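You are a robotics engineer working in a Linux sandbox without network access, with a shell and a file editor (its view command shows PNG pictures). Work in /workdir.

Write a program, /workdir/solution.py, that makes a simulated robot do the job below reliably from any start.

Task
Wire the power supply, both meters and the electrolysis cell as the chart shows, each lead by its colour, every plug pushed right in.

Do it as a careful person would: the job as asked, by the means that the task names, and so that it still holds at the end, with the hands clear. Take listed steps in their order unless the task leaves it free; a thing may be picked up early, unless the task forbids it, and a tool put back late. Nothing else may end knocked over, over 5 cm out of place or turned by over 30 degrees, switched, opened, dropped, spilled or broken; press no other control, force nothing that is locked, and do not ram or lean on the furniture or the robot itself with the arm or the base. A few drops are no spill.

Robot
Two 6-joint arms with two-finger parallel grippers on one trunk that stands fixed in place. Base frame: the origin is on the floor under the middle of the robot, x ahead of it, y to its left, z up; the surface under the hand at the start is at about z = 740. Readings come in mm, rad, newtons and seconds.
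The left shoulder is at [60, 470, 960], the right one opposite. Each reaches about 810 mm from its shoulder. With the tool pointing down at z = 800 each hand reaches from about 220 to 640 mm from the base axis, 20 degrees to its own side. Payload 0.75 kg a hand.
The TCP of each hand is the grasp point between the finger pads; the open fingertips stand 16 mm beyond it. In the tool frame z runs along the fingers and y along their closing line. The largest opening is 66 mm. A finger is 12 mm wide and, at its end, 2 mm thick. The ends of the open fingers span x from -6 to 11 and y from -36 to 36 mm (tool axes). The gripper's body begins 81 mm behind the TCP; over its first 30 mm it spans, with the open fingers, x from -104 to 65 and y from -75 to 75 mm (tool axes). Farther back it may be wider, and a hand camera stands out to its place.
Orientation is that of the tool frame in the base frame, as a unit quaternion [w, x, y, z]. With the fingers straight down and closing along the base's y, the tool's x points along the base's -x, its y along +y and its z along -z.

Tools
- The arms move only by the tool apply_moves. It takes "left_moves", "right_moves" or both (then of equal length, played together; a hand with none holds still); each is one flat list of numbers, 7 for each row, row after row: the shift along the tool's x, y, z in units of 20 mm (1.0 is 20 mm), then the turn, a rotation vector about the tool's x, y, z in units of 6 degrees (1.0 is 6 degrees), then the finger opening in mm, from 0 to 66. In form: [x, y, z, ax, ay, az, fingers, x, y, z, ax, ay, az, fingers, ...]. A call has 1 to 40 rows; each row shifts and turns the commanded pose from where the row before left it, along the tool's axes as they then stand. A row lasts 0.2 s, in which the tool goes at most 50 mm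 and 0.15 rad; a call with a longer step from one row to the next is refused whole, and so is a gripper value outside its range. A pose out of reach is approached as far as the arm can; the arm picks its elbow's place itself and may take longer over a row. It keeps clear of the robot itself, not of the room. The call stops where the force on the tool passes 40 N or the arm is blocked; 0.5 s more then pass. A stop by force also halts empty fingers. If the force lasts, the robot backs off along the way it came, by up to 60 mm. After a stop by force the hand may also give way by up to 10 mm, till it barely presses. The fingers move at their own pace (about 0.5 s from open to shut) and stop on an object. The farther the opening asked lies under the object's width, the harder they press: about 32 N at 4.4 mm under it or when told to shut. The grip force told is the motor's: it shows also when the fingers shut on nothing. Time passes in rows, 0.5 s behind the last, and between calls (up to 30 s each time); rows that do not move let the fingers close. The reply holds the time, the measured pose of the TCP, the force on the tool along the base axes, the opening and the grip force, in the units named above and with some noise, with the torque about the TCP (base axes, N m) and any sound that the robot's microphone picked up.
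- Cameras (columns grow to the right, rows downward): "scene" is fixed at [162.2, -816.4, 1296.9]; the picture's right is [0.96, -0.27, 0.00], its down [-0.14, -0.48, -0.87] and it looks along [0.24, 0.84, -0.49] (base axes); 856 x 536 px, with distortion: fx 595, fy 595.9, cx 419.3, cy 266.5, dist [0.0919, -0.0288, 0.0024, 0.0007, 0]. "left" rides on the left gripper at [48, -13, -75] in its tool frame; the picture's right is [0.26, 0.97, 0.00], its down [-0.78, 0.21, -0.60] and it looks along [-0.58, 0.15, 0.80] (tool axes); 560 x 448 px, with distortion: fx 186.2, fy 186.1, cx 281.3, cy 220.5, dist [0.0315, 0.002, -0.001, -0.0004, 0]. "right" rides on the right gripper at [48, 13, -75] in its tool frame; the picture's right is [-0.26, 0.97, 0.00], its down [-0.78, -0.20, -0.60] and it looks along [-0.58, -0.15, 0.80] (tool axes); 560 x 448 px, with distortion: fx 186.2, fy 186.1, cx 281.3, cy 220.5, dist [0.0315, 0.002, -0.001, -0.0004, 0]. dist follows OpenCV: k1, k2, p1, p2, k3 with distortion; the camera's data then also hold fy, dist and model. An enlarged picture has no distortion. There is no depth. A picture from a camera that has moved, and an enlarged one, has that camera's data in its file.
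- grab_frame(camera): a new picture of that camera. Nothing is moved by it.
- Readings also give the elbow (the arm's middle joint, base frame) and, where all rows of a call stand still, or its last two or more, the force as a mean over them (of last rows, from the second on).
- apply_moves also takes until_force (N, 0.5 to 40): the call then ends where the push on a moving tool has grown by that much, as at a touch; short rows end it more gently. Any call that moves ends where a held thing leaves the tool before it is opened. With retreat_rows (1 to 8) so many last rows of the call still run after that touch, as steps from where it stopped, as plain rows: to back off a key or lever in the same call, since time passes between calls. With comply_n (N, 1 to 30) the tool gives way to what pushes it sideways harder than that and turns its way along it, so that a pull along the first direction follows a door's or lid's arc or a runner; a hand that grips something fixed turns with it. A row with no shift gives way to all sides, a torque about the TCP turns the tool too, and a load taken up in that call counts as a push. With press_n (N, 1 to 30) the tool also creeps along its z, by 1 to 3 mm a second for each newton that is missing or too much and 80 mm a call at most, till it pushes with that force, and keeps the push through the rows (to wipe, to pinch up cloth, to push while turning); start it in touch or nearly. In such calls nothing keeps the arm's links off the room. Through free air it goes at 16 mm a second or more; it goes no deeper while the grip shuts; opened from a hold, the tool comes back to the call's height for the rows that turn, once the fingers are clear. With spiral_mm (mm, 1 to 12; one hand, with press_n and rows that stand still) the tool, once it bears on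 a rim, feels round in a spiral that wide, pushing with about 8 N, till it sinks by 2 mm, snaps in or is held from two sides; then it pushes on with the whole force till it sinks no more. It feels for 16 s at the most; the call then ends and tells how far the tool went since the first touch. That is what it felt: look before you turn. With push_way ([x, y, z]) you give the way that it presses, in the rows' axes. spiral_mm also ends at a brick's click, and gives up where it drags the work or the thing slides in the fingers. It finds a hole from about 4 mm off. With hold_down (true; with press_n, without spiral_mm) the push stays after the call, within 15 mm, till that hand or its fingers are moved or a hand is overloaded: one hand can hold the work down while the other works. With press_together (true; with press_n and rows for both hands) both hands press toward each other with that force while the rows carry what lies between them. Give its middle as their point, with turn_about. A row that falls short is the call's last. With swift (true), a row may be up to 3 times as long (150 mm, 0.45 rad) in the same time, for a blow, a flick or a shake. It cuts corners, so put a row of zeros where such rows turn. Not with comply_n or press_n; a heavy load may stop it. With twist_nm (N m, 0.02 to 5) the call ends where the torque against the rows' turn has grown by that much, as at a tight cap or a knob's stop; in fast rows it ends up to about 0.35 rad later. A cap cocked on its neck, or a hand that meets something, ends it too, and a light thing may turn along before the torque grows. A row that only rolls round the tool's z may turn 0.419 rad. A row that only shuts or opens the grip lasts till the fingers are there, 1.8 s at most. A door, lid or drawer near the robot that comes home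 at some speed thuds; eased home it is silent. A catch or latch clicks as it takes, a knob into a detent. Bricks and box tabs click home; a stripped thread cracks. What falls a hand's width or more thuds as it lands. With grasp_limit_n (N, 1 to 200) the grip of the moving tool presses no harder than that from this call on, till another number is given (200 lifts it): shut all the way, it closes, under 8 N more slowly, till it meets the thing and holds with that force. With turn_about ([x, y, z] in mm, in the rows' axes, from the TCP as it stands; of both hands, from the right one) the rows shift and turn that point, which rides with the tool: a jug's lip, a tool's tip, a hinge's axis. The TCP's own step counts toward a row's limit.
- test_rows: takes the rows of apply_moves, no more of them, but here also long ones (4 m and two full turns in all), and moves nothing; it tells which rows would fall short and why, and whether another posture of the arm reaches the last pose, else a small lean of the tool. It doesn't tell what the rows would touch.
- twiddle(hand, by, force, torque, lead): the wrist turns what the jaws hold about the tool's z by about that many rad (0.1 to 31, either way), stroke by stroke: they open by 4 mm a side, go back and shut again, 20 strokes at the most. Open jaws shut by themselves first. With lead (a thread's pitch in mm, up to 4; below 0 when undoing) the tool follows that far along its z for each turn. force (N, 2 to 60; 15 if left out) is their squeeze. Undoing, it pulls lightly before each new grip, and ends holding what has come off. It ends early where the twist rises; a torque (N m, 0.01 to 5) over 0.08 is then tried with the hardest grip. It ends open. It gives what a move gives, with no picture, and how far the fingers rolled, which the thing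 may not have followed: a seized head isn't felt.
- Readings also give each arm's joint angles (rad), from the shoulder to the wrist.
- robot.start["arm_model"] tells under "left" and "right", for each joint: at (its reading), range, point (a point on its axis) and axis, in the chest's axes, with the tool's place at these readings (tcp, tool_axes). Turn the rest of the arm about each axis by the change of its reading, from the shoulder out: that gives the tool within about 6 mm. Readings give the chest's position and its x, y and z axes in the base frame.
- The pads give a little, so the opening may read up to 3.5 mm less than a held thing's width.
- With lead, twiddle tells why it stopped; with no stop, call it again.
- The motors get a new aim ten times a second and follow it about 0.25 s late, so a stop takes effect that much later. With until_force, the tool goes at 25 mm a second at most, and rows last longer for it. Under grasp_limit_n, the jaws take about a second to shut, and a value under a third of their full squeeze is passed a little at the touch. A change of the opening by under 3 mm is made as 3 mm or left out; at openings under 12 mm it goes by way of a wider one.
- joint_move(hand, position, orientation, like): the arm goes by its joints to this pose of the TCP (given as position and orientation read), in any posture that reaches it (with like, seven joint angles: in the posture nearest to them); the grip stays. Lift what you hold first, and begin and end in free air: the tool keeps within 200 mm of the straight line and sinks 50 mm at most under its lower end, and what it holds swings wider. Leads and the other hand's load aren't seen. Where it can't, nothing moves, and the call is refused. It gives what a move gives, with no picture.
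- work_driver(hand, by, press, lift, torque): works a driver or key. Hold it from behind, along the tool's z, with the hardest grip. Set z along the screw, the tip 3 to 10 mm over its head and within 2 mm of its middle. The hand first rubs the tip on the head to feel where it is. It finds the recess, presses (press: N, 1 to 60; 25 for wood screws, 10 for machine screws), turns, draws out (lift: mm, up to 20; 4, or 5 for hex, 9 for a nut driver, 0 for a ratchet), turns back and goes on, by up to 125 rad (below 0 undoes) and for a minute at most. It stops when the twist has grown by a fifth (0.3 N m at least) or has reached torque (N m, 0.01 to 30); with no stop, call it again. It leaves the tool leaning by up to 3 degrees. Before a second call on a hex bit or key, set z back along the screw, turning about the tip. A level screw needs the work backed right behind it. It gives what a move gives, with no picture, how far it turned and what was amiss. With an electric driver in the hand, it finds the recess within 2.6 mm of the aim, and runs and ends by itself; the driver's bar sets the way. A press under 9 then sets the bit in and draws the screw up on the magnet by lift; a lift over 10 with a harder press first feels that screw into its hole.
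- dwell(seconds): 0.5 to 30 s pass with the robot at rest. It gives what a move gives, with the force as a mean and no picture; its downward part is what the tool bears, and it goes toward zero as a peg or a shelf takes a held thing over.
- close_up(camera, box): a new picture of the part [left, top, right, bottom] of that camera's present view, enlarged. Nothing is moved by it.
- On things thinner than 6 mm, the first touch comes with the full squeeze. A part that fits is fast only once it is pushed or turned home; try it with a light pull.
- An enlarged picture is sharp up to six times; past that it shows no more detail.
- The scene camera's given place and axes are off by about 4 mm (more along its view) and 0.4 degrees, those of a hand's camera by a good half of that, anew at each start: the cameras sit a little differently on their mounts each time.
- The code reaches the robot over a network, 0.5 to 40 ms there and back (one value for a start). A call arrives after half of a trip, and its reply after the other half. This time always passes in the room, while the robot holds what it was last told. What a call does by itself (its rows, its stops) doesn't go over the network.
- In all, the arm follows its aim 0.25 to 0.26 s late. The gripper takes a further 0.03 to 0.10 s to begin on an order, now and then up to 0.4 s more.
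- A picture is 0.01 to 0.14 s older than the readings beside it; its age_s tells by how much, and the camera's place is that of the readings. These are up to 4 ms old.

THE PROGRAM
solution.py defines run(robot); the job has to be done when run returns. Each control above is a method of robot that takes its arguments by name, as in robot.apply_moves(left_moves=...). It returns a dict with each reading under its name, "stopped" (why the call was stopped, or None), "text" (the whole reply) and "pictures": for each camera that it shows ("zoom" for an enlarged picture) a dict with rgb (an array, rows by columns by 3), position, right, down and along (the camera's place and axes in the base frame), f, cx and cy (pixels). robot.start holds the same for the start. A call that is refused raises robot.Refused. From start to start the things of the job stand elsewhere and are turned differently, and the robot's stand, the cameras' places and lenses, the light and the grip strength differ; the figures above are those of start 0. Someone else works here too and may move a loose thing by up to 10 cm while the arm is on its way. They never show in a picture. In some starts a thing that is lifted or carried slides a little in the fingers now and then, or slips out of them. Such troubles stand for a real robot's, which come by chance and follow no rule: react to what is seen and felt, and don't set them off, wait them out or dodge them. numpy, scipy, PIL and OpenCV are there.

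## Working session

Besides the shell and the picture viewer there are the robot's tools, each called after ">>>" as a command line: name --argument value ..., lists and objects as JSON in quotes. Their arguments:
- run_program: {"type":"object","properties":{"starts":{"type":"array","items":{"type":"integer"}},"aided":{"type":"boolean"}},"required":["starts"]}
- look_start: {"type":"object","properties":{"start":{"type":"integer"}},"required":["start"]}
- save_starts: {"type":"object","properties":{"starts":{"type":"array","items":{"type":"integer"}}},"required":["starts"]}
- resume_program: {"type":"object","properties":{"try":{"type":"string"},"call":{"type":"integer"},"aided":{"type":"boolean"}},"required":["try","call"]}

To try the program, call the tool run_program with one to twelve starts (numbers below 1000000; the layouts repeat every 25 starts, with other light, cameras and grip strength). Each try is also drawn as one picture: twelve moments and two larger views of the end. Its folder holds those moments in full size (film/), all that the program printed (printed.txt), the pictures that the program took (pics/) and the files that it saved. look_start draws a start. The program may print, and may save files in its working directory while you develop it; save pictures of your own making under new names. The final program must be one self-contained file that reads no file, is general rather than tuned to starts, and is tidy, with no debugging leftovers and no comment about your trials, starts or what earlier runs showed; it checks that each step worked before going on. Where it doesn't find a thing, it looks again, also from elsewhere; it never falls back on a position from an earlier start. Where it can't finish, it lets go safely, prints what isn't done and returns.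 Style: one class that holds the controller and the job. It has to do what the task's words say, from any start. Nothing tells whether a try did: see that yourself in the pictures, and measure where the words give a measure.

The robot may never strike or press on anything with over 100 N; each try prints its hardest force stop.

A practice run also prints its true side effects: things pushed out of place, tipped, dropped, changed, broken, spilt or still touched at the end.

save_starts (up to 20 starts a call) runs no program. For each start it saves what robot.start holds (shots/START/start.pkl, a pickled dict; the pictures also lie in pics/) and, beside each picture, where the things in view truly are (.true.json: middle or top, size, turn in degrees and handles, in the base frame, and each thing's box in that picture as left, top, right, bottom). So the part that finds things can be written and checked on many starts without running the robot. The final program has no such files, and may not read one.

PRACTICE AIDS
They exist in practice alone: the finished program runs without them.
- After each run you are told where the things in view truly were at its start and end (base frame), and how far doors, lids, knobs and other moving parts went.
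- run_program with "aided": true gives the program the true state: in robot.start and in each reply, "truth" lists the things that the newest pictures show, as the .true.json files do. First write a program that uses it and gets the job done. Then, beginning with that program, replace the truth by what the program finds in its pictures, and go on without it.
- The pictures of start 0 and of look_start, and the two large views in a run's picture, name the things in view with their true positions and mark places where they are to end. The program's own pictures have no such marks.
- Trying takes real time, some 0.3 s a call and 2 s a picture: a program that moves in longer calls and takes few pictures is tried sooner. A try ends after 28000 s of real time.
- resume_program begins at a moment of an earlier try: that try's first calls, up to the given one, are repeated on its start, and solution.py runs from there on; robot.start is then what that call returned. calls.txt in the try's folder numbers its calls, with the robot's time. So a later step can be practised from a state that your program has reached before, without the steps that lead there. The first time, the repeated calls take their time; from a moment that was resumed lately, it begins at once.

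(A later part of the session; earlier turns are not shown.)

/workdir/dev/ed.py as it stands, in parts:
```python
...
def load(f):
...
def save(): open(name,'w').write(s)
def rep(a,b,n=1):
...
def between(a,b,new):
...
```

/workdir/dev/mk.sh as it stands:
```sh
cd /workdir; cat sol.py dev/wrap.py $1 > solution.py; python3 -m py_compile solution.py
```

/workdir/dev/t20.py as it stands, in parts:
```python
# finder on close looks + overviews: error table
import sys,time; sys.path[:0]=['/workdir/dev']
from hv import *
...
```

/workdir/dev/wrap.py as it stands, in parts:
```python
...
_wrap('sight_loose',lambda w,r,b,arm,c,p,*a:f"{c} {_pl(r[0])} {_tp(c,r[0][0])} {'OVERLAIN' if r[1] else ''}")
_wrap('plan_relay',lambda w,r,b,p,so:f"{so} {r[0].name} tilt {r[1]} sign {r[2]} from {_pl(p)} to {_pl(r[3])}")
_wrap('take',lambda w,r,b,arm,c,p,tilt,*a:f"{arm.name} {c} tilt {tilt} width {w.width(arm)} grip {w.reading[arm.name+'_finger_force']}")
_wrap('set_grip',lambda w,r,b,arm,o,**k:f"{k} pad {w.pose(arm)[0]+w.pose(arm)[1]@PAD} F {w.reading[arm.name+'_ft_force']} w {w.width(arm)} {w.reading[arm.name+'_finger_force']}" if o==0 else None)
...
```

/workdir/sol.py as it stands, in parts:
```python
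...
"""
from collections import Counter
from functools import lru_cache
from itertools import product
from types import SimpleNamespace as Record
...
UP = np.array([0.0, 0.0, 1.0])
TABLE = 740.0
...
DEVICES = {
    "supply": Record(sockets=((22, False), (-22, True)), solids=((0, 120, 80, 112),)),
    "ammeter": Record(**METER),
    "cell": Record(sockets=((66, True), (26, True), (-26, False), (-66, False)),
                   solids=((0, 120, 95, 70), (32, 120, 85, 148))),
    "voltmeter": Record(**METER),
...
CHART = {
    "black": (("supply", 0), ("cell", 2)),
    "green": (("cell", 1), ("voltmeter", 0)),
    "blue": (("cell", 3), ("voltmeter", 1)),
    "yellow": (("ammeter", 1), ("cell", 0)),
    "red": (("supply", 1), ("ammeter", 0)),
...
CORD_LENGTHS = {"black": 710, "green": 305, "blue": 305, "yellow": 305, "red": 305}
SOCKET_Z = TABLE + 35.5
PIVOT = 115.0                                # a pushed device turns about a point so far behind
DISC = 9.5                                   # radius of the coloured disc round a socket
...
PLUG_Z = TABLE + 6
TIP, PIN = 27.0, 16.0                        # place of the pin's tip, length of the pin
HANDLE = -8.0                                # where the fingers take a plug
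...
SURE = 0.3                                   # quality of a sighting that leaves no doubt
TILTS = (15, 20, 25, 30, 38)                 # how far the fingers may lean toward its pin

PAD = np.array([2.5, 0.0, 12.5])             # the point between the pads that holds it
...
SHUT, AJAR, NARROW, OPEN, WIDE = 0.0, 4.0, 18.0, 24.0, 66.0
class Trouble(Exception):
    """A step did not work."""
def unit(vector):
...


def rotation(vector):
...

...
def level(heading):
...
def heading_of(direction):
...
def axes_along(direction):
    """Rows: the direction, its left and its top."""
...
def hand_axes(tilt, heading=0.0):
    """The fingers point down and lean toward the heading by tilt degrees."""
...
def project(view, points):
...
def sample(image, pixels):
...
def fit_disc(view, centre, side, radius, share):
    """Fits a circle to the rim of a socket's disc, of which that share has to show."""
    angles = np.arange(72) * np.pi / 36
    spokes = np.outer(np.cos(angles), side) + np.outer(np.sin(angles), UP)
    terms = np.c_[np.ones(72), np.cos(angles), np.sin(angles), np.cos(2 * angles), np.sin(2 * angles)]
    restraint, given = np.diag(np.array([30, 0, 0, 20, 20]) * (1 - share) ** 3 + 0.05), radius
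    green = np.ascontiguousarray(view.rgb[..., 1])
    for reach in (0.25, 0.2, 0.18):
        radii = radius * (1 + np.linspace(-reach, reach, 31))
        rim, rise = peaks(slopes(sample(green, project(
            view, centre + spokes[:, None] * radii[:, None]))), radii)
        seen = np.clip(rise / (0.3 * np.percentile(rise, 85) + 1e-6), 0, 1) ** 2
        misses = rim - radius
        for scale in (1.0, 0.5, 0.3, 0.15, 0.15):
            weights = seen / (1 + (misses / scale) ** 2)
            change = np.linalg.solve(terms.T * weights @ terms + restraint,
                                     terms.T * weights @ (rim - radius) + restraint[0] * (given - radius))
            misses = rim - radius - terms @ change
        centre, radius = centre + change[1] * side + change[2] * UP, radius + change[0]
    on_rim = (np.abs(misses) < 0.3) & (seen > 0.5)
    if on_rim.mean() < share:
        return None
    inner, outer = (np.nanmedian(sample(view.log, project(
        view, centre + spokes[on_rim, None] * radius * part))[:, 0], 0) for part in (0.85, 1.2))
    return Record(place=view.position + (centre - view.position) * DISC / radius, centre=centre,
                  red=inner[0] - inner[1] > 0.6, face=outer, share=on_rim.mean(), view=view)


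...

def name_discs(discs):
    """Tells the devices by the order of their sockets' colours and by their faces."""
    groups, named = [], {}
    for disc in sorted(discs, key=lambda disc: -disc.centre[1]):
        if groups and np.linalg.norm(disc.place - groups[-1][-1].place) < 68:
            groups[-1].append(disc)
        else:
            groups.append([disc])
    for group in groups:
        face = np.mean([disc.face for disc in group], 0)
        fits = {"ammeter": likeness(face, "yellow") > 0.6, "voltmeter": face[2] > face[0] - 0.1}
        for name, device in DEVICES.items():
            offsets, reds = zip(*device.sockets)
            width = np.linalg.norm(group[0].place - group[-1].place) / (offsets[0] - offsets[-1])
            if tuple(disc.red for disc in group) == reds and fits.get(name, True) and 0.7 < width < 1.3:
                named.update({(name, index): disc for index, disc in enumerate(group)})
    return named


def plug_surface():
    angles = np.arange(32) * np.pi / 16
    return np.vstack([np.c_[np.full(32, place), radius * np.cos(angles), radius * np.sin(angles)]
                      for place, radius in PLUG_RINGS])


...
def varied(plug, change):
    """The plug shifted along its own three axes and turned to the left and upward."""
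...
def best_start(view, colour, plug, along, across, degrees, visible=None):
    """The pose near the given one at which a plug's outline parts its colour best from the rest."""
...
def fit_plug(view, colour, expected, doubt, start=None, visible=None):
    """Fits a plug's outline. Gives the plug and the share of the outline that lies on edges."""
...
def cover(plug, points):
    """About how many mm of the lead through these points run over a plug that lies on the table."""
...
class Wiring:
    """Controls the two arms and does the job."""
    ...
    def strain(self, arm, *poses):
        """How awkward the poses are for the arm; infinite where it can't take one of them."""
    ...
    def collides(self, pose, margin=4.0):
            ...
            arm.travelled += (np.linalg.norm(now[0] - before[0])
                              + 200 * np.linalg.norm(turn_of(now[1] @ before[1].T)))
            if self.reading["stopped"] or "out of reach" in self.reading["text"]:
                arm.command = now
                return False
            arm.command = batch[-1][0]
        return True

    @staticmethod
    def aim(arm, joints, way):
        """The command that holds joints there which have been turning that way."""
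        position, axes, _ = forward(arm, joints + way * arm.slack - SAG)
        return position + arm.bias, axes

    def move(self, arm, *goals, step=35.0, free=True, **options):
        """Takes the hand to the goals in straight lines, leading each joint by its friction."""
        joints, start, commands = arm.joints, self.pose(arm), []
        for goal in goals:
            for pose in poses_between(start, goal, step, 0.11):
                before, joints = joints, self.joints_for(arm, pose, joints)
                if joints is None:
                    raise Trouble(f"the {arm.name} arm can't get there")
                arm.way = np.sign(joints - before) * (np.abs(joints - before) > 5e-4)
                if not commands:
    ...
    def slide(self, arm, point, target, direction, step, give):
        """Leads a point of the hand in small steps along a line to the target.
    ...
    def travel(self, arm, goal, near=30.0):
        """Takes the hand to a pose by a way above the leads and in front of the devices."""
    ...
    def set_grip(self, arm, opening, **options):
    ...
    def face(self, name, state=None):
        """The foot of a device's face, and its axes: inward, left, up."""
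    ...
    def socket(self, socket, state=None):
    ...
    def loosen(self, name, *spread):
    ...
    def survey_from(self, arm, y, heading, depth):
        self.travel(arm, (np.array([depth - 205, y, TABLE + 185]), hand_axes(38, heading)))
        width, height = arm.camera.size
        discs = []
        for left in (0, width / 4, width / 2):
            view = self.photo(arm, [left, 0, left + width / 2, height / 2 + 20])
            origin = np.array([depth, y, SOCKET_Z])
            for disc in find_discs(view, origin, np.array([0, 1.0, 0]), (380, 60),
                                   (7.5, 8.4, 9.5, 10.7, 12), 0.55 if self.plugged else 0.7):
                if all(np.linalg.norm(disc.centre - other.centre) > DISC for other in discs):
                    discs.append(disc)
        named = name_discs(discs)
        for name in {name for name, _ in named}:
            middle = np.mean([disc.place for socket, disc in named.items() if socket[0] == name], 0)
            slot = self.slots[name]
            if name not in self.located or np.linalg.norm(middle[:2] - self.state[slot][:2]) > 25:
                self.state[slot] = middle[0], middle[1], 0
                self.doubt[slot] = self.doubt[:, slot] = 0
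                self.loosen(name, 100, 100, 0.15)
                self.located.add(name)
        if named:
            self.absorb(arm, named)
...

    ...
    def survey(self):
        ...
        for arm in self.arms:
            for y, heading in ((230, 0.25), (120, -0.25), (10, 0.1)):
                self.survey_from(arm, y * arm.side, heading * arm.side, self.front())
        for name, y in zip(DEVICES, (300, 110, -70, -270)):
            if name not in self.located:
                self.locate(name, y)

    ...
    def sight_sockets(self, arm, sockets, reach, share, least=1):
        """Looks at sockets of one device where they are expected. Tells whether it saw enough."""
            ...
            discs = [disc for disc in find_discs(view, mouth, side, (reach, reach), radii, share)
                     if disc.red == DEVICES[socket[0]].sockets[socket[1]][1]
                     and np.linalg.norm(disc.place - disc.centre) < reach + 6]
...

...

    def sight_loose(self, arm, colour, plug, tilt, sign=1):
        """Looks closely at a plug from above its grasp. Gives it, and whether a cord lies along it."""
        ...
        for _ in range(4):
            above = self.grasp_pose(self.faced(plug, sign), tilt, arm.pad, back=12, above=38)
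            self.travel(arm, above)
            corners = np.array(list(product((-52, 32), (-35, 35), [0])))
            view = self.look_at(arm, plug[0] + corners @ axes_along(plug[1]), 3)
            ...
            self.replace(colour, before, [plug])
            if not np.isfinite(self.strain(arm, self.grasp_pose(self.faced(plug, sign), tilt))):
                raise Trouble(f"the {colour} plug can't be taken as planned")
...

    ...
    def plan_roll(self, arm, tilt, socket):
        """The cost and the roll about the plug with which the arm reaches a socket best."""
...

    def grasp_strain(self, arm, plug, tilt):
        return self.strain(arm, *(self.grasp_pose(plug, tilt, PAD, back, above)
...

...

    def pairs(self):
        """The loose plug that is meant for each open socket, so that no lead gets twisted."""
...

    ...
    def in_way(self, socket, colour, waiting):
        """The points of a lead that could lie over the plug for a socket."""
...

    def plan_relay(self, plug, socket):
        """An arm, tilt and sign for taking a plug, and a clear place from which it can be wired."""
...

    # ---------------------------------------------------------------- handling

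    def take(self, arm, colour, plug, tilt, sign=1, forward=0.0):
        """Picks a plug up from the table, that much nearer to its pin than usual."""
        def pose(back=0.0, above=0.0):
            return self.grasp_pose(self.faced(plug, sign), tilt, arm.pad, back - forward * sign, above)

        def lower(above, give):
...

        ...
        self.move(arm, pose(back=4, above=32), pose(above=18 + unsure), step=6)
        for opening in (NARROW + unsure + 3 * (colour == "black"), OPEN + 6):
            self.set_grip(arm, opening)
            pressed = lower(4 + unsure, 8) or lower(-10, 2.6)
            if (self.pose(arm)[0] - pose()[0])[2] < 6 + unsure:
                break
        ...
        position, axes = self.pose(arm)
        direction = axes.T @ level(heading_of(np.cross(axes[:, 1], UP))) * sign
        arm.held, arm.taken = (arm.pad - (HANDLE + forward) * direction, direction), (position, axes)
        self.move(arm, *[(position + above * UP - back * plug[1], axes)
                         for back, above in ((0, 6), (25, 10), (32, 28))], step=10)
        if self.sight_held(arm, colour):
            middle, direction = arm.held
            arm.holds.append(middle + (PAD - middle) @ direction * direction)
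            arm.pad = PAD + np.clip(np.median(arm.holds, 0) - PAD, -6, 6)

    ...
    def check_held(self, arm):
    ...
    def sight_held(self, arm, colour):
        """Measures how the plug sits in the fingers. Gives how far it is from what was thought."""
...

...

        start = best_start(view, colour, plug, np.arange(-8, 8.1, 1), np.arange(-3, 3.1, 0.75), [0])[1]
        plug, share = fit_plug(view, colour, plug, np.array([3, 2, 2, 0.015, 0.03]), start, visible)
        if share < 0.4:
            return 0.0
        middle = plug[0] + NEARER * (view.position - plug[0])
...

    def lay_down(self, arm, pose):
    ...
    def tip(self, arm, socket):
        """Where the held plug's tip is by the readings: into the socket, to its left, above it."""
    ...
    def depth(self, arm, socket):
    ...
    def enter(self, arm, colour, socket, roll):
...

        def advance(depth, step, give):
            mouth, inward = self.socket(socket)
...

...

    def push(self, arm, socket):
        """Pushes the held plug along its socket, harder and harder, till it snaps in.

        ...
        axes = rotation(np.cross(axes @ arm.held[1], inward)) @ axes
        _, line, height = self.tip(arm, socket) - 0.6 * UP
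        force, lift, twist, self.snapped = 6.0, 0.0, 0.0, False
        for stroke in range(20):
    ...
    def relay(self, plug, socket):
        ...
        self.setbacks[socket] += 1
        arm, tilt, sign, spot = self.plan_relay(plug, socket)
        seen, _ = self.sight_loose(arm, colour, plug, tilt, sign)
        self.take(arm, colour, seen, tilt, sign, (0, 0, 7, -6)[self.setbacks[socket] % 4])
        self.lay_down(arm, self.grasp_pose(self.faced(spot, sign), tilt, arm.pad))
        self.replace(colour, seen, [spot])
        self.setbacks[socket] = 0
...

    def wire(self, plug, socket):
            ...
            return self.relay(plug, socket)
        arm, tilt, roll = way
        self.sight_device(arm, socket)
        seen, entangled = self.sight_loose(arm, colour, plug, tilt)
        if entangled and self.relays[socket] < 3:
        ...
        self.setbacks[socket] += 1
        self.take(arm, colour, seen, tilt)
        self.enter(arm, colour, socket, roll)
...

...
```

```bash
cd /workdir && cat dev/ed.py && cat > /tmp/e1.py <<'E'
import sys; sys.path.insert(0,'/workdir/dev')
from ed import *
load()
rep('from collections import Counter\n','from collections import Counter, namedtuple\n')
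rep('SOCKET_Z = TABLE + 35.5','SOCKET_Z = TABLE + 35')
rep('''TILTS = (15, 20, 25, 30, 38)                 # how far the fingers may lean toward its pin
''','''# Where the pin is aimed, try by try: to the arm's own side of the hole and above it. A hand that is
# held up slips inward and down.
AIMS = ((0.3, 1.1), (0.3, 2.0), (1.4, 1.1), (-0.7, 1.4), (0.3, 0.1), (1.0, 3.0))

# The fingers lean ahead by tilt, are turned to the plug by turn and lean sideways by roll degrees,
# and they take it forward mm nearer to its pin than usual.
Grasp = namedtuple("Grasp", "tilt turn roll forward", defaults=(0, 0, 0))
TILTS = (15, 20, 25, 30, 38)
''')
rep('''    inner, outer = (np.nanmedian(sample(view.log, project(
        view, centre + spokes[on_rim, None] * radius * part))[:, 0], 0) for part in (0.85, 1.2))
    return Record(place=view.position + (centre - view.position) * DISC / radius, centre=centre,
                  red=inner[0] - inner[1] > 0.6, face=outer, share=on_rim.mean(), view=view)
''','''    inside = project(view, centre + spokes[on_rim, None] * 0.8 * radius)
    red, green, _ = np.nanmedian(sample(view.log, inside)[:, 0], 0)
    return Record(place=view.position + (centre - view.position) * DISC / radius, centre=centre,
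                  redness=red - green, share=on_rim.mean(), view=view)


def suits(disc, red):
    """Whether a disc can be a red socket's, or a black one's."""
    return disc.redness > 0.4 if red else disc.redness < 0.55
''')
between('def name_discs(discs):','def plug_surface','''def name_discs(discs, cell):
    """Tells the devices by their sockets' colours, and the meters by their side of the cell."""
    groups, named = [], {}
    for disc in sorted(discs, key=lambda disc: -disc.centre[1]):
        if groups and np.linalg.norm(disc.place - groups[-1][-1].place) < 68:
            groups[-1].append(disc)
        else:
            groups.append([disc])
    for name, group in product(("cell", "supply", "ammeter", "voltmeter"), groups):
        offsets, reds = zip(*DEVICES[name].sockets)
        width = np.linalg.norm(group[0].place - group[-1].place) / (offsets[0] - offsets[-1])
        y = np.mean([disc.place[1] for disc in group])
        stands = {"ammeter": 120 < y - cell < 280, "voltmeter": 120 < cell - y < 280,
                  "supply": not y - cell < 200, "cell": True}[name]
        if stands and len(group) == len(reds) and all(map(suits, group, reds)) and 0.7 < width < 1.3:
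            named.update({(name, index): disc for index, disc in enumerate(group)})
            cell = y if name == "cell" else cell
    return named


''')
rep('named = name_discs(discs)','named = name_discs(discs, self.face("cell")[0][1] if "cell" in self.located else np.nan)')
rep('((230, 0.25), (120, -0.25), (10, 0.1))','((10, -0.1), (120, -0.25), (230, 0.25))')
rep('''        for name, y in zip(DEVICES, (300, 110, -70, -270)):
''','''        for name, y in (("cell", -70), ("supply", 300), ("ammeter", 110), ("voltmeter", -270)):
''')
rep('if disc.red == DEVICES[socket[0]].sockets[socket[1]][1]','if suits(disc, DEVICES[socket[0]].sockets[socket[1]][1])')
# grasps
rep('def sight_loose(self, arm, colour, plug, tilt, sign=1):','def sight_loose(self, arm, colour, plug, grasp):')
rep('''            above = self.grasp_pose(self.faced(plug, sign), tilt, arm.pad, back=12, above=38)
            self.travel(arm, above)
''','''            self.travel(arm, self.grasp_pose(plug, grasp, arm.pad, back=12, above=38))
''')
rep('self.grasp_pose(self.faced(plug, sign), tilt))):','self.grasp_pose(plug, grasp))):')
between('''    @staticmethod
    def faced(plug, sign):''','''    @staticmethod
    def carrying''','''    @staticmethod
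    def grasp_pose(plug, grasp, pad=PAD, back=0.0, above=0.0):
        heading = heading_of(plug[1]) + np.radians(grasp.turn)
        axes = rotation(level(heading) * np.radians(grasp.roll)) @ hand_axes(grasp.tilt, heading)
        handle = plug[0] + (HANDLE + grasp.forward) * plug[1]
        return handle - back * level(heading) + above * UP - axes @ pad, axes

''')
between('    def grasp_strain(','    def pairs(','''    def grasp_strain(self, arm, plug, grasp):
        """How awkward it is to take a plug so, to look at it before and to draw it back after."""
        drawn = plug[0] - 28 * plug[1], plug[1]
        return self.strain(arm, self.grasp_pose(plug, grasp), self.grasp_pose(plug, grasp, PAD, 12, 38),
                           self.grasp_pose(drawn, grasp, above=10))

    def plan(self, plug, socket):
        """The arm, grasp and roll that serve to take a plug and to push it in, or None."""
        options = []
        for arm, tilt in product(self.arms, TILTS):
            cost = self.grasp_strain(arm, plug, Grasp(tilt)) + abs(tilt - 27) / 40
            if np.isfinite(cost):
                further, roll = self.plan_roll(arm, tilt, socket)
                if np.isfinite(further):
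                    options.append((cost + further, arm, Grasp(tilt), roll))
        return min(options, key=lambda option: option[0])[1:] if options else None

''')
between('    def plan_relay(','    # ---------------------------------------------------------------- handling','''    def grasps(self, plug, forward):
        """The arms and grasps that can take a plug from the table, the plainest first."""
        options = product((25, 12, 38, 0, 48), (0, -25, 25, -42, 42), (0, 180), (0, -16, 16))
        arms = sorted(self.arms, key=lambda arm: -arm.side * plug[0][1])
        for tilt, skew, turn, roll in sorted(options, key=lambda option: np.abs(
                np.subtract(option, (25, 0, 0, 0))) @ (0.5, 1, 0.1, 2.5)):
            for arm in arms:
                grasp = Grasp(tilt, turn + skew, roll, forward)
                if np.isfinite(self.grasp_strain(arm, plug, grasp)):
                    yield arm, grasp

    def spots(self, plug, socket):
        """Places to lay the plug for a socket at, the clearest first."""
        mouth = self.socket(socket)[0]
        now, later = (np.vstack([self.in_way(socket, colour, waiting) for colour in CHART])
                      for waiting in (self.pairs(), {}))
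        asides = np.r_[np.arange(-90, 91, 15), np.linspace(0, mouth[1] - plug[0][1], 7)]
        spots = [np.array([mouth[0] - back, plug[0][1] + aside, PLUG_Z])
                 for back, aside in product((90, 110, 130, 160), asides) if abs(aside) >= 30]
        return sorted(spots, key=lambda spot: (
            cover((spot, level(0)), now) + 0.6 * cover((spot, level(0)), later)
            + 0.15 * np.linalg.norm(spot - plug[0]) + 0.05 * abs(spot - mouth)[1]))

    def plan_relay(self, plug, socket):
        """An arm and grasp for taking a plug, and a place and grasp for laying it down.

        From there the plug can be wired, or else it is at least nearer to its socket.
        """
        heading, spots = heading_of(plug[1]), self.spots(plug, socket)
        ahead = level(heading - np.clip(heading, -1.6, 1.6))
        ways = list(islice(self.grasps(plug, (0, 0, 7, -6)[self.setbacks[socket] % 4]), 12))
        good = (spot for spot in spots
                if all(self.plan((spot + [0, aside, 0], level(0)), socket) for aside in (-15, 15)))
        nearer = sorted(spots, key=lambda spot: abs(spot - self.socket(socket)[0])[1])
        for spot in chain(good, nearer) if ways else ():
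            for arm, grasp in ways:
                laying = Grasp(grasp.tilt, 180 * (grasp.turn > 90), 0, grasp.forward)
                if np.isfinite(self.grasp_strain(arm, (spot, ahead), laying)):
                    return arm, grasp, (spot, ahead), laying
        raise Trouble("a plug lies where no hand can take it")

''')
rep('from itertools import product','from itertools import chain, islice, product')
rep('''    def take(self, arm, colour, plug, tilt, sign=1, forward=0.0):
        """Picks a plug up from the table, that much nearer to its pin than usual."""
        def pose(back=0.0, above=0.0):
            return self.grasp_pose(self.faced(plug, sign), tilt, arm.pad, back - forward * sign, above)
''','''    def take(self, arm, colour, plug, grasp):
        """Picks a plug up from the table."""
        def pose(back=0.0, above=0.0):
            return self.grasp_pose(plug, grasp, arm.pad, back, above)
''')
rep('''        for opening in (NARROW + unsure + 3 * (colour == "black"), OPEN + 6):
            self.set_grip(arm, opening)
''','''        skew = abs(np.tan(np.radians(grasp.turn)))
        for opening in (NARROW + unsure + 3 * (colour == "black"), OPEN + 6):
            self.set_grip(arm, opening + 17 * skew)
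''')
rep("[2] < 6 + unsure:","[2] < 6 + unsure + abs(grasp.roll) / 4:")
rep('''        direction = axes.T @ level(heading_of(np.cross(axes[:, 1], UP))) * sign
        arm.held, arm.taken = (arm.pad - (HANDLE + forward) * direction, direction), (position, axes)
''','''        direction = unit(np.cross(axes[:, 1], UP))
        direction = axes.T @ direction * np.sign(direction @ plug[1])
        arm.held = arm.pad - (HANDLE + grasp.forward) * direction, direction
        arm.taken = position, axes
''')
rep('''        if self.sight_held(arm, colour):
            middle, direction = arm.held
''','''        if self.sight_held(arm, colour) and grasp == Grasp(grasp.tilt):
            middle, direction = arm.held
''')
between('        start = best_start(view, colour, plug, np.arange(-8, 8.1, 1)','        if share < 0.4:\n            return 0.0','''        def fit(pitch, doubt):
            start = varied(plug, np.array([0, 0, -HANDLE * pitch, 0, pitch]))
            start = best_start(view, colour, start, np.arange(-8, 8.1), np.arange(-3, 3.1, 0.75), [0])[1]
            return fit_plug(view, colour, plug, np.array([3, 2, 2, 0.015, doubt]), start, visible)

        # The plug is taken to have pivoted between the pads only where that fits plainly better.
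        fits = [fit(0, 0.03)]
        for pitch in (0,) if fits[0][1] > 0.5 else (0, -0.3, 0.3):
            pivoted, share = fit(pitch, 0.2)
            fits.append((pivoted, share - 0.04))
        plug, share = max(fits, key=lambda found: found[1])
''')
between('        def advance(depth, step, give):','    def push(self','''        def advance(depth, aside, above, step, give):
            mouth, inward = self.socket(socket)
            target = mouth + [depth, aside * arm.side, above] @ axes_along(inward)
            self.slide(arm, arm.held[0] + TIP * arm.held[1], target, inward, step, give)

        if self.collides(pose(PIN), 0):
            raise Trouble(f"the {colour} plug is held so that the hand would touch the {socket[0]}")
        self.travel(arm, pose(-36, -3 * arm.side, 25))
        self.move(arm, pose(-34, -3 * arm.side), pose(-26, -3 * arm.side), step=8)
        self.check_held(arm)
        if not self.sight_sockets(arm, [socket], 10, 0.2):
            raise Trouble(f"the socket of the {socket[0]} isn't where it was")
        for aim in AIMS:
            for _ in range(3):
                self.move(arm, pose(-26), pose(-15, 0, 1), step=4)
                if self.sight_held(arm, colour) < 3.5:
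                    break
            self.sight_sockets(arm, [socket], 5, 0.2)
            advance(-5, *aim, 2.5, 8)
            self.sight_sockets(arm, [socket], 3, 0.2)
            advance(5.5, *aim, 2.0, 4.0)
            self.check_held(arm)
            self.loosen(socket[0], 3, 0.5, 0.005)
            self.sight_sockets(arm, [socket], 6, 0.2)
            if self.depth(arm, socket) > 2.5 and np.linalg.norm(self.tip(arm, socket)[1:]) < 5:
                return
            self.move(arm, pose(-10), step=4, free=False)
        raise Trouble(f"the {colour} plug didn't find its socket")

''')
rep('''        _, line, height = self.tip(arm, socket) - 0.6 * UP
''','''        _, line, height = self.tip(arm, socket) * [1, 1, 0.3]
''')
rep('''        arm, tilt, sign, spot = self.plan_relay(plug, socket)
        seen, _ = self.sight_loose(arm, colour, plug, tilt, sign)
        self.take(arm, colour, seen, tilt, sign, (0, 0, 7, -6)[self.setbacks[socket] % 4])
        self.lay_down(arm, self.grasp_pose(self.faced(spot, sign), tilt, arm.pad))
''','''        arm, grasp, spot, laying = self.plan_relay(plug, socket)
        seen, _ = self.sight_loose(arm, colour, plug, grasp)
        self.take(arm, colour, seen, grasp)
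        self.lay_down(arm, self.grasp_pose(spot, laying, arm.pad))
''')
rep('arm, tilt, roll = way','arm, grasp, roll = way')
rep('self.sight_loose(arm, colour, plug, tilt)','self.sight_loose(arm, colour, plug, grasp)')
rep('self.take(arm, colour, seen, tilt)','self.take(arm, colour, seen, grasp)')
save()
E
python3 /tmp/e1.py; sed -i 's/f"{so} {r\[0\].name} tilt {r\[1\]} sign {r\[2\]} from {_pl(p)} to {_pl(r\[3\])}"/f"{so} {r[0].name} {tuple(r[1])} from {_pl(p)} to {_pl(r[2])}"/; s/{c} tilt {tilt} width/{c} {tuple(tilt)} width/' dev/wrap.py
cat > dev/t24.py <<'E'
import sys,pickle,glob,time; sys.path.insert(0,'/workdir'); from sol import *
np.set_printoptions(precision=1,suppress=True,linewidth=200)
def state(run,key):
    sn=pickle.load(open(f'/workdir/runs/{run}/snap.pkl','rb'))[key]
    w=Wiring.__new__(Wiring); w.__dict__.update(pickle.loads(sn[2])); w.reading=sn[3]; return w
if __name__=='__main__':
  for run,n in (('021_start10',709),('021_start3',929)):
    w=state(run,('w',n))
    for so,p in list(w.pairs().items())[:3]:
        t=time.time()
        try: r=w.plan_relay(p,so); print(so,p[0],r[0].name,tuple(r[1]),r[2][0],round(time.time()-t,1))
        except Trouble as e: print(so,e,time.time()-t)
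  w=state('021_start10',('w',709))
  for y in (270,80,-36,-110,-290):
    for back in (15,30,50):
      s=''
      for h in (-150,-90,-60,-30,0,30,60,90,150,180):
        x=538-max(back,27*np.cos(np.radians(h))+7)
        g=next(w.grasps((np.array([x,y,746.]),level(np.radians(h))),0),None); s+=' %-13s'%('-' if g is None else g[0].name[0]+'%d,%d,%d'%g[1][:3])
      print('%4d %2d'%(y,back),s)
E
python3 dev/t24.py
```

```text
s=None
def load(f):
    global s,name; name=f; s=open(f).read()
def save(): open(name,'w').write(s)
def rep(a,b,n=1):
    global s
    assert s.count(a)>=1,a
    s=s.replace(a,b) if n==0 else s.replace(a,b,n)
def between(a,b,new):
    global s
    i=s.index(a); j=s.index(b,i); s=s[:i]+new+s[j:]
('cell', 0) a plug lies where no hand can take it 16.402002811431885Traceback (most recent call last):
  File "/tmp/e1.py", line 3, in <module>
    load()
    ~~~~^^
TypeError: load() missing 1 required positional argument: 'f'
Traceback (most recent call last):
  File "/workdir/dev/t24.py", line 11, in <module>
    try: r=w.plan_relay(p,so); print(so,p[0],r[0].name,tuple(r[1]),r[2][0],round(time.time()-t,1))
                                                       ~~~~~^^^^^^
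TypeError: 'int' object is not iterable
```

```bash
cd /workdir && sed -i "s|^load()|load('/workdir/sol.py')|" /tmp/e1.py && python3 /tmp/e1.py && time python3 dev/t24.py
```

```text
('cell', 0) [504. -36. 746.] right (25, 0, -16, -6) [451.5  -6.  746. ] 8.6
('supply', 0) [385.6 251.2 746. ] left (25, 0, 0, 0) [365.8 303.6 746. ] 4.8
('cell', 2) [ 411.9 -160.5  745.9] right (25, 0, 0, 0) [ 322.7 -130.5  746. ] 2.9
('cell', 1) [442.9 -15.8 745.9] right (25, 0, 0, -6) [393.2 -45.8 746. ] 2.5
 270 15  -             -             l48,0,0       l25,25,0      l25,0,0       l25,0,0       l38,-25,0     l48,-42,-16   -             -            
 270 30  -             l48,42,-16    l48,0,0       l25,25,0      l25,0,0       l25,0,0       l38,-25,0     l48,-42,0     -             -            
 270 50  l38,180,0     l38,42,0      l48,0,0       l25,0,0       l25,0,0       l25,0,0       l48,0,0       l38,-42,0     l25,205,0     l25,180,0    
  80 15  -             -             l38,42,0      l25,0,0       l25,0,0       l25,0,0       r48,-25,0     -             -             -            
  80 30  -             l38,42,16     l25,42,0      l25,0,0       l25,0,0       l25,0,0       r38,-25,0     r38,-42,0     -             -            
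  80 50  l48,180,0     l25,42,0      l38,0,0       l25,0,0       l25,0,0       l25,0,0       r38,0,0       r38,-25,0     l38,180,0     l25,180,0    
 -36 15  -             r25,138,-16   l48,25,0      l38,0,0       r38,0,0       r38,0,0       r38,-25,0     -             -             -            
 -36 30  -             r25,180,-16   l38,25,0      l38,0,0       r38,0,0       r38,0,0       r38,-25,0     r25,0,-16     -             -            
 -36 50  r38,180,0     r25,155,0     l48,0,0       l25,0,0       r25,0,0       r25,0,0       r25,0,0       r12,0,0       l48,180,0     r38,180,0    
-110 15  -             -             r38,25,0      r38,0,0       r38,0,0       r38,-25,0     r25,0,-16     -             -             -            
-110 30  -             r12,0,16      r38,25,0      r38,0,0       r38,0,0       r38,-25,0     r25,0,-16     r25,0,-16     -             -            
-110 50  r38,155,0     r0,0,0        r25,0,0       r25,0,0       r25,0,0       r25,0,0       r25,0,0       r12,0,0       r38,180,0     r38,180,0    
-290 15  -             -             r38,25,0      r25,0,0       r25,0,0       r25,0,0       r48,0,0       -             -             -            
-290 30  -             r38,42,0      r38,25,0      r25,0,0       r25,0,0       r25,0,0       r38,0,0       r38,-25,0     -             -            
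-290 50  r25,155,0     r48,25,0      r38,0,0       r25,0,0       r25,0,0       r25,-25,0     r38,0,0       r38,-25,0     r48,180,0     r25,180,0    
real	6m11.952s
user	6m11.865s
sys	0m0.160s
```

```bash
cd /workdir && sed -i 's/_MAXT=8/_MAXT=12/' dev/wrap.py && sh dev/mk.sh
```

```text
(no output)
```

>>> run_program --starts '[7,16,109,123,129,118,3,10]' --aided true

```text
start 7: the program ran to its end; ended at 1874 s after 1139 calls; force stops 0; side effects: none; picture: runs/024_start7/film.png
truly, at the start (base frame, mm): red lead middle [357.0, 212.0, 743.0]; red plug middle [430.0, 292.0, 746.0], turned -70.0 degrees; red plug middle [465.0, 199.0, 746.0], turned -70.0 degrees; yellow lead middle [345.0, -25.0, 743.0]; yellow plug middle [429.0, 43.0, 746.0], turned -79.0 degrees; yellow plug middle [449.0, -55.0, 746.0], turned -79.0 degrees; black lead middle [272.0, -31.0, 739.0]; black plug middle [453.0, 134.0, 746.0], turned -100.0 degrees; black plug middle [383.0, -248.0, 746.0], turned -100.0 degrees; green lead middle [346.0, -188.0, 742.0]; green plug middle [429.0, -113.0, 746.0], turned -74.0 degrees; green plug middle [460.0, -219.0, 746.0], turned -74.0 degrees; blue lead middle [387.0, -426.0, 743.0]; blue plug middle [463.0, -349.0, 746.0], turned -72.0 degrees; blue plug middle [494.0, -444.0, 746.0], turned -72.0 degrees; ammeter middle [580.0, 38.0, 801.0], turned -87.0 degrees
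truly, at the end (base frame, mm): red lead middle [357.0, 212.0, 743.0]; red plug middle [430.0, 292.0, 746.0], turned -70.0 degrees; red plug middle [465.0, 199.0, 746.0], turned -70.0 degrees; yellow lead middle [334.0, -52.0, 744.0]; yellow plug middle [429.0, 38.0, 746.0], turned -65.0 degrees; yellow plug middle [420.0, -139.0, 746.0], turned -110.0 degrees; black lead middle [242.0, 27.0, 712.0]; black plug middle [449.0, 131.0, 746.0], turned -96.0 degrees; black plug middle [321.0, -46.0, 747.0], turned -56.0 degrees; green lead middle [345.0, -112.0, 744.0]; green plug middle [427.0, -90.0, 748.0], turned 120.0 degrees; green plug middle [441.0, -136.0, 746.0], turned 54.0 degrees; blue lead middle [435.0, -300.0, 760.0]; blue plug middle [525.0, -219.0, 775.0], turned -90.0 degrees; blue plug middle [525.0, -382.0, 775.0], turned -90.0 degrees; electrolysis cell middle [596.0, -153.0, 814.0], turned -90.0 degrees
A step failed: the yellow plug didn't find its socket.
A step failed: the black plug isn't where it was.
A step failed: the black plug isn't where it was.
A step failed: the black plug isn't where it was.
A step failed: the black plug isn't where it was.
A step failed: the black plug isn't where it was.
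A step failed: the blue plug didn't find its socket.
A step failed: the yellow plug didn't find its socket.
A step failed: the blue plug can't be taken as planned.
A step failed: something is in the fingers' way at the black plug.
A step failed: the fingers didn't close on the plug alone.
CRASH

start 16: the program ran to its end; ended at 1939 s after 1474 calls; force stops 2, the hardest at 50 N; side effects: el voltmeter is still touched; el green lead b is still touched; el blue lead is still touched; picture: runs/024_start16/film.png
truly, at the start (base frame, mm): red lead middle [318.0, 263.0, 743.0]; red plug middle [413.0, 316.0, 746.0], turned -88.0 degrees; red plug middle [417.0, 216.0, 746.0], turned -88.0 degrees; yellow lead middle [300.0, 40.0, 743.0]; yellow plug middle [397.0, 90.0, 746.0], turned -90.0 degrees; yellow plug middle [396.0, -10.0, 746.0], turned -90.0 degrees; black lead middle [258.0, -63.0, 742.0]; black plug middle [412.0, 128.0, 746.0], turned -92.0 degrees; black plug middle [400.0, -262.0, 746.0], turned -92.0 degrees; green lead middle [296.0, -116.0, 743.0]; green plug middle [391.0, -52.0, 746.0], turned -85.0 degrees; green plug middle [401.0, -162.0, 746.0], turned -85.0 degrees; blue lead middle [298.0, -354.0, 743.0]; blue plug middle [398.0, -311.0, 746.0], turned -94.0 degrees; blue plug middle [391.0, -411.0, 746.0], turned -94.0 degrees; voltmeter middle [534.0, -350.0, 801.0], turned -96.0 degrees
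truly, at the end (base frame, mm): red lead middle [412.0, 78.0, 764.0]; red plug middle [471.0, 168.0, 775.0], turned -86.0 degrees; red plug middle [474.0, 66.0, 775.0], turned -90.0 degrees; yellow lead middle [373.0, -39.0, 758.0]; yellow plug middle [475.0, 18.0, 775.0], turned -90.0 degrees; yellow plug middle [457.0, -98.0, 775.0], turned -84.0 degrees; black lead middle [338.0, -18.0, 750.0]; black plug middle [468.0, 212.0, 775.0], turned -86.0 degrees; black plug middle [445.0, -191.0, 750.0], turned -100.0 degrees; green lead middle [391.0, -215.0, 777.0]; green plug middle [461.0, -138.0, 775.0], turned -83.0 degrees; green plug middle [465.0, -297.0, 774.0], turned -98.0 degrees; blue lead middle [393.0, -234.0, 762.0]; blue plug middle [401.0, -72.0, 746.0], turned -157.0 degrees; blue plug middle [457.0, -346.0, 775.0], turned -97.0 degrees; voltmeter middle [531.0, -333.0, 801.0], turned -100.0 degrees
A step failed: the right arm was stopped.
A step failed: the yellow plug didn't find its socket.
A step failed: the socket of the supply isn't where it was.
A step failed: the socket of the supply isn't where it was.
A step failed: the socket of the supply isn't where it was.
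A step failed: the socket of the supply isn't where it was.
A step failed: the socket of the supply isn't where it was.
A step failed: the left arm was stopped.
A step failed: the black plug didn't find its socket.
A step failed: the plug slipped out of the fingers.
A step failed: the right arm was stopped.
CRASH

start 109: the program ran to its end; ended at 2071 s after 1911 calls; force stops 0; side effects: el yellow lead a is still touched; picture: runs/024_start109/film.png
truly, at the start (base frame, mm): red lead middle [287.0, 256.0, 743.0]; red plug middle [365.0, 332.0, 746.0], turned -73.0 degrees; red plug middle [394.0, 236.0, 746.0], turned -73.0 degrees; yellow lead middle [355.0, 82.0, 743.0]; yellow plug middle [457.0, 119.0, 746.0], turned -97.0 degrees; yellow plug middle [444.0, 19.0, 746.0], turned -97.0 degrees; black lead middle [294.0, -11.0, 743.0]; black plug middle [439.0, 189.0, 746.0], turned -88.0 degrees; black plug middle [441.0, -192.0, 746.0], turned -82.0 degrees; green lead middle [351.0, -106.0, 743.0]; green plug middle [445.0, -40.0, 746.0], turned -84.0 degrees; green plug middle [457.0, -149.0, 746.0], turned -84.0 degrees; blue lead middle [312.0, -253.0, 744.0]; blue plug middle [418.0, -267.0, 746.0], turned -124.0 degrees; blue plug middle [371.0, -340.0, 746.0], turned -118.0 degrees; voltmeter middle [579.0, -285.0, 801.0], turned -86.0 degrees
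truly, at the end (base frame, mm): red lead middle [287.0, 256.0, 743.0]; red plug middle [365.0, 332.0, 746.0], turned -73.0 degrees; red plug middle [394.0, 236.0, 746.0], turned -73.0 degrees; yellow lead middle [419.0, 5.0, 756.0]; yellow plug middle [502.0, 67.0, 768.0], turned -90.0 degrees; yellow plug middle [524.0, -43.0, 775.0], turned -91.0 degrees; black lead middle [303.0, -40.0, 743.0]; black plug middle [436.0, 189.0, 746.0], turned -75.0 degrees; black plug middle [450.0, -189.0, 746.0], turned -61.0 degrees; green lead middle [431.0, -170.0, 757.0]; green plug middle [523.0, -83.0, 775.0], turned -91.0 degrees; green plug middle [524.0, -258.0, 775.0], turned -89.0 degrees; blue lead middle [398.0, -276.0, 752.0]; blue plug middle [454.0, -234.0, 746.0], turned -103.0 degrees; blue plug middle [525.0, -306.0, 775.0], turned -90.0 degrees; ammeter middle [594.0, 88.0, 801.0], turned -91.0 degrees
A step failed: the left arm was stopped.
A step failed: the green plug didn't find its socket.
A step failed: the yellow plug didn't find its socket.
A step failed: the yellow plug didn't find its socket.
A step failed: the yellow plug didn't find its socket.
A step failed: the yellow plug didn't find its socket.
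A step failed: the yellow plug didn't find its socket.
A step failed: the yellow plug didn't find its socket.
A step failed: the yellow plug didn't find its socket.
A step failed: the yellow plug didn't find its socket.
A step failed: the yellow plug didn't find its socket.
CRASH

start 123: the program ran to its end; ended at 2207 s after 2068 calls; force stops 0; side effects: el black lead b is still touched; picture: runs/024_start123/film.png
truly, at the start (base frame, mm): red lead middle [235.0, 158.0, 744.0]; red plug middle [331.0, 211.0, 746.0], turned -87.0 degrees; red plug middle [331.0, 109.0, 746.0], turned -89.0 degrees; yellow lead middle [321.0, 24.0, 743.0]; yellow plug middle [409.0, 87.0, 746.0], turned -82.0 degrees; yellow plug middle [424.0, -12.0, 746.0], turned -82.0 degrees; black lead middle [255.0, 1.0, 742.0]; black plug middle [408.0, 192.0, 746.0], turned -91.0 degrees; black plug middle [399.0, -198.0, 746.0], turned -91.0 degrees; green lead middle [318.0, -113.0, 743.0]; green plug middle [419.0, -58.0, 746.0], turned -90.0 degrees; green plug middle [419.0, -168.0, 746.0], turned -90.0 degrees; blue lead middle [298.0, -296.0, 743.0]; blue plug middle [399.0, -256.0, 746.0], turned -96.0 degrees; blue plug middle [389.0, -355.0, 746.0], turned -96.0 degrees; electrolysis cell middle [536.0, -102.0, 814.0], turned -86.0 degrees
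truly, at the end (base frame, mm): red lead middle [379.0, 178.0, 764.0]; red plug middle [470.0, 232.0, 775.0], turned -86.0 degrees; red plug middle [475.0, 112.0, 775.0], turned -90.0 degrees; yellow lead middle [310.0, 36.0, 743.0]; yellow plug middle [407.0, 80.0, 746.0], turned -94.0 degrees; yellow plug middle [405.0, -17.0, 746.0], turned -90.0 degrees; black lead middle [309.0, 33.0, 750.0]; black plug middle [466.0, 276.0, 775.0], turned -85.0 degrees; black plug middle [447.0, -134.0, 770.0], turned -88.0 degrees; green lead middle [381.0, -144.0, 758.0]; green plug middle [468.0, -78.0, 775.0], turned -88.0 degrees; green plug middle [471.0, -254.0, 775.0], turned -98.0 degrees; blue lead middle [308.0, -286.0, 743.0]; blue plug middle [413.0, -245.0, 746.0], turned -99.0 degrees; blue plug middle [392.0, -358.0, 746.0], turned -99.0 degrees; electrolysis cell middle [541.0, -101.0, 814.0], turned -88.0 degrees
A step failed: the yellow plug didn't find its socket.
A step failed: the yellow plug didn't find its socket.
A step failed: the yellow plug didn't find its socket.
A step failed: the black plug didn't find its socket.
A step failed: the black plug didn't find its socket.
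A step failed: the black plug didn't find its socket.
A step failed: the blue plug didn't find its socket.
A step failed: the black plug didn't find its socket.
A step failed: the black plug didn't find its socket.
A step failed: the black plug didn't find its socket.
A step failed: the black plug didn't find its socket.
CRASH

start 129: the program ran to its end; ended at 1946 s after 1811 calls; force stops 0; side effects: el yellow lead b is still touched; picture: runs/024_start129/film.png
truly, at the start (base frame, mm): red lead middle [336.0, 318.0, 743.0]; red plug middle [444.0, 324.0, 746.0], turned -114.0 degrees; red plug middle [403.0, 233.0, 746.0], turned -114.0 degrees; yellow lead middle [343.0, 4.0, 743.0]; yellow plug middle [399.0, 97.0, 746.0], turned -59.0 degrees; yellow plug middle [451.0, 12.0, 746.0], turned -59.0 degrees; black lead middle [296.0, -7.0, 742.0]; black plug middle [447.0, 185.0, 746.0], turned -91.0 degrees; black plug middle [441.0, -205.0, 746.0], turned -91.0 degrees; green lead middle [336.0, -107.0, 743.0]; green plug middle [434.0, -46.0, 746.0], turned -87.0 degrees; green plug middle [439.0, -156.0, 746.0], turned -87.0 degrees; blue lead middle [343.0, -283.0, 743.0]; blue plug middle [442.0, -238.0, 746.0], turned -93.0 degrees; blue plug middle [437.0, -338.0, 746.0], turned -93.0 degrees; ammeter middle [587.0, 79.0, 801.0], turned -86.0 degrees
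truly, at the end (base frame, mm): red lead middle [332.0, 299.0, 743.0]; red plug middle [445.0, 324.0, 746.0], turned -111.0 degrees; red plug middle [382.0, 183.0, 746.0], turned -133.0 degrees; yellow lead middle [374.0, 7.0, 750.0]; yellow plug middle [411.0, 113.0, 746.0], turned -53.0 degrees; yellow plug middle [501.0, -26.0, 772.0], turned -97.0 degrees; black lead middle [307.0, 33.0, 743.0]; black plug middle [461.0, 174.0, 746.0], turned -109.0 degrees; black plug middle [439.0, -206.0, 746.0], turned -111.0 degrees; green lead middle [389.0, -87.0, 751.0]; green plug middle [518.0, -69.0, 775.0], turned -97.0 degrees; green plug middle [447.0, -167.0, 746.0], turned -103.0 degrees; blue lead middle [343.0, -283.0, 743.0]; blue plug middle [442.0, -238.0, 746.0], turned -93.0 degrees; blue plug middle [437.0, -338.0, 746.0], turned -93.0 degrees; electrolysis cell middle [585.0, -104.0, 814.0], turned -97.0 degrees
A step failed: the green plug didn't find its socket.
A step failed: the green plug didn't find its socket.
A step failed: the green plug didn't find its socket.
A step failed: the green plug didn't find its socket.
A step failed: the green plug didn't find its socket.
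A step failed: the black plug didn't find its socket.
A step failed: the green plug didn't find its socket.
A step failed: the green plug didn't find its socket.
A step failed: the yellow plug didn't find its socket.
A step failed: the yellow plug didn't find its socket.
A step failed: the fingers didn't close on the plug alone.
CRASH

start 118: the program ran to its end; ended at 934 s after 772 calls; force stops 0; side effects: none; picture: runs/024_start118/film.png
truly, at the start (base frame, mm): red lead middle [292.0, 220.0, 744.0]; red plug middle [353.0, 304.0, 746.0], turned -64.0 degrees; red plug middle [402.0, 228.0, 746.0], turned -62.0 degrees; yellow lead middle [340.0, 115.0, 743.0]; yellow plug middle [446.0, 138.0, 746.0], turned -105.0 degrees; yellow plug middle [420.0, 42.0, 746.0], turned -105.0 degrees; black lead middle [275.0, -23.0, 742.0]; black plug middle [410.0, 170.0, 746.0], turned -93.0 degrees; black plug middle [432.0, -216.0, 746.0], turned -89.0 degrees; green lead middle [364.0, -113.0, 743.0]; green plug middle [467.0, -62.0, 746.0], turned -92.0 degrees; green plug middle [463.0, -172.0, 746.0], turned -92.0 degrees; blue lead middle [386.0, -335.0, 743.0]; blue plug middle [488.0, -297.0, 746.0], turned -97.0 degrees; blue plug middle [475.0, -397.0, 746.0], turned -97.0 degrees; ammeter middle [583.0, 92.0, 801.0], turned -87.0 degrees
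truly, at the end (base frame, mm): red lead middle [442.0, 174.0, 762.0]; red plug middle [525.0, 126.0, 775.0], turned -91.0 degrees; red plug middle [513.0, 247.0, 775.0], turned -91.0 degrees; yellow lead middle [427.0, 22.0, 758.0]; yellow plug middle [524.0, 78.0, 775.0], turned -91.0 degrees; yellow plug middle [516.0, -31.0, 775.0], turned -87.0 degrees; black lead middle [393.0, 74.0, 751.0]; black plug middle [514.0, 291.0, 775.0], turned -91.0 degrees; black plug middle [521.0, -123.0, 775.0], turned -87.0 degrees; green lead middle [432.0, -172.0, 757.0]; green plug middle [518.0, -71.0, 775.0], turned -87.0 degrees; green plug middle [525.0, -269.0, 775.0], turned -90.0 degrees; blue lead middle [433.0, -242.0, 758.0]; blue plug middle [523.0, -163.0, 775.0], turned -86.0 degrees; blue plug middle [523.0, -318.0, 775.0], turned -89.0 degrees; power supply middle [584.0, 268.0, 796.0], turned -91.0 degrees
A step failed: the blue plug can't be taken as planned.
A step failed: the yellow plug didn't find its socket.

start 3: the program ran to its end; ended at 2244 s after 2082 calls; force stops 0; side effects: el yellow lead b is still touched; picture: runs/024_start3/film.png
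truly, at the start (base frame, mm): red lead middle [297.0, 307.0, 743.0]; red plug middle [393.0, 359.0, 746.0], turned -89.0 degrees; red plug middle [395.0, 259.0, 746.0], turned -89.0 degrees; yellow lead middle [244.0, 119.0, 744.0]; yellow plug middle [345.0, 153.0, 746.0], turned -99.0 degrees; yellow plug middle [333.0, 54.0, 746.0], turned -102.0 degrees; black lead middle [241.0, 14.0, 743.0]; black plug middle [363.0, 224.0, 746.0], turned -82.0 degrees; black plug middle [411.0, -163.0, 746.0], turned -83.0 degrees; green lead middle [331.0, -29.0, 743.0]; green plug middle [427.0, 34.0, 746.0], turned -86.0 degrees; green plug middle [435.0, -76.0, 746.0], turned -86.0 degrees; blue lead middle [323.0, -295.0, 743.0]; blue plug middle [421.0, -247.0, 746.0], turned -91.0 degrees; blue plug middle [419.0, -347.0, 746.0], turned -91.0 degrees; ammeter middle [543.0, 125.0, 801.0], turned -92.0 degrees
truly, at the end (base frame, mm): red lead middle [297.0, 307.0, 743.0]; red plug middle [393.0, 359.0, 746.0], turned -89.0 degrees; red plug middle [395.0, 259.0, 746.0], turned -89.0 degrees; yellow lead middle [325.0, 52.0, 752.0]; yellow plug middle [358.0, 167.0, 746.0], turned -47.0 degrees; yellow plug middle [452.0, 13.0, 771.0], turned -91.0 degrees; black lead middle [274.0, -10.0, 743.0]; black plug middle [381.0, 236.0, 746.0], turned -73.0 degrees; black plug middle [411.0, -163.0, 746.0], turned -80.0 degrees; green lead middle [383.0, -123.0, 761.0]; green plug middle [474.0, -27.0, 775.0], turned -90.0 degrees; green plug middle [475.0, -219.0, 775.0], turned -90.0 degrees; blue lead middle [383.0, -193.0, 759.0]; blue plug middle [474.0, -119.0, 775.0], turned -90.0 degrees; blue plug middle [474.0, -267.0, 775.0], turned -90.0 degrees; electrolysis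 cell middle [545.0, -53.0, 814.0], turned -90.0 degrees
A step failed: the green plug didn't find its socket.
A step failed: the green plug didn't find its socket.
A step failed: the green plug didn't find its socket.
A step failed: the green plug didn't find its socket.
A step failed: the green plug didn't find its socket.
A step failed: the green plug didn't find its socket.
A step failed: the green plug didn't find its socket.
A step failed: the yellow plug didn't find its socket.
A step failed: the yellow plug didn't find its socket.
A step failed: the yellow plug didn't find its socket.
A step failed: the yellow plug didn't find its socket.
CRASH

start 10: the program ran to its end; ended at 2015 s after 1322 calls; force stops 1, the hardest at 40 N; side effects: el green lead a is still touched; el green lead is still touched; picture: runs/024_start10/film.png
truly, at the start (base frame, mm): red lead middle [367.0, 324.0, 743.0]; red plug middle [465.0, 370.0, 746.0], turned -92.0 degrees; red plug middle [461.0, 270.0, 746.0], turned -92.0 degrees; yellow lead middle [356.0, 67.0, 744.0]; yellow plug middle [443.0, 136.0, 746.0], turned -80.0 degrees; yellow plug middle [456.0, 39.0, 746.0], turned -74.0 degrees; black lead middle [272.0, 14.0, 739.0]; black plug middle [450.0, 183.0, 746.0], turned -99.0 degrees; black plug middle [387.0, -201.0, 746.0], turned -99.0 degrees; green lead middle [351.0, -38.0, 745.0]; green plug middle [464.0, -16.0, 746.0], turned -106.0 degrees; green plug middle [429.0, -120.0, 746.0], turned -106.0 degrees; blue lead middle [355.0, -293.0, 743.0]; blue plug middle [460.0, -269.0, 746.0], turned -105.0 degrees; blue plug middle [435.0, -366.0, 746.0], turned -105.0 degrees; ammeter middle [580.0, 78.0, 801.0], turned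 -91.0 degrees
truly, at the end (base frame, mm): red lead middle [466.0, 139.0, 770.0]; red plug middle [519.0, 236.0, 775.0], turned -87.0 degrees; red plug middle [525.0, 105.0, 775.0], turned -90.0 degrees; yellow lead middle [427.0, -23.0, 757.0]; yellow plug middle [525.0, 57.0, 775.0], turned -90.0 degrees; yellow plug middle [501.0, -69.0, 749.0], turned -61.0 degrees; black lead middle [395.0, 25.0, 752.0]; black plug middle [518.0, 280.0, 775.0], turned -87.0 degrees; black plug middle [524.0, -129.0, 775.0], turned -90.0 degrees; green lead middle [438.0, -169.0, 762.0]; green plug middle [524.0, -79.0, 775.0], turned -85.0 degrees; green plug middle [524.0, -262.0, 775.0], turned -90.0 degrees; blue lead middle [434.0, -224.0, 765.0]; blue plug middle [525.0, -169.0, 775.0], turned -90.0 degrees; blue plug middle [525.0, -309.0, 775.0], turned -90.0 degrees; electrolysis cell middle [596.0, -103.0, 814.0], turned -90.0 degrees
A step failed: the yellow plug isn't where it was.
A step failed: something is in the fingers' way at the yellow plug.
A step failed: the yellow plug didn't find its socket.
A step failed: the yellow plug isn't where it was.
A step failed: the fingers didn't close on the plug alone.
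A step failed: something is in the fingers' way at the yellow plug.
A step failed: something is in the fingers' way at the yellow plug.
A step failed: something is in the fingers' way at the yellow plug.
A step failed: the right arm was stopped.
A step failed: something is in the fingers' way at the yellow plug.
A step failed: something is in the fingers' way at the yellow plug.
CRASH
```

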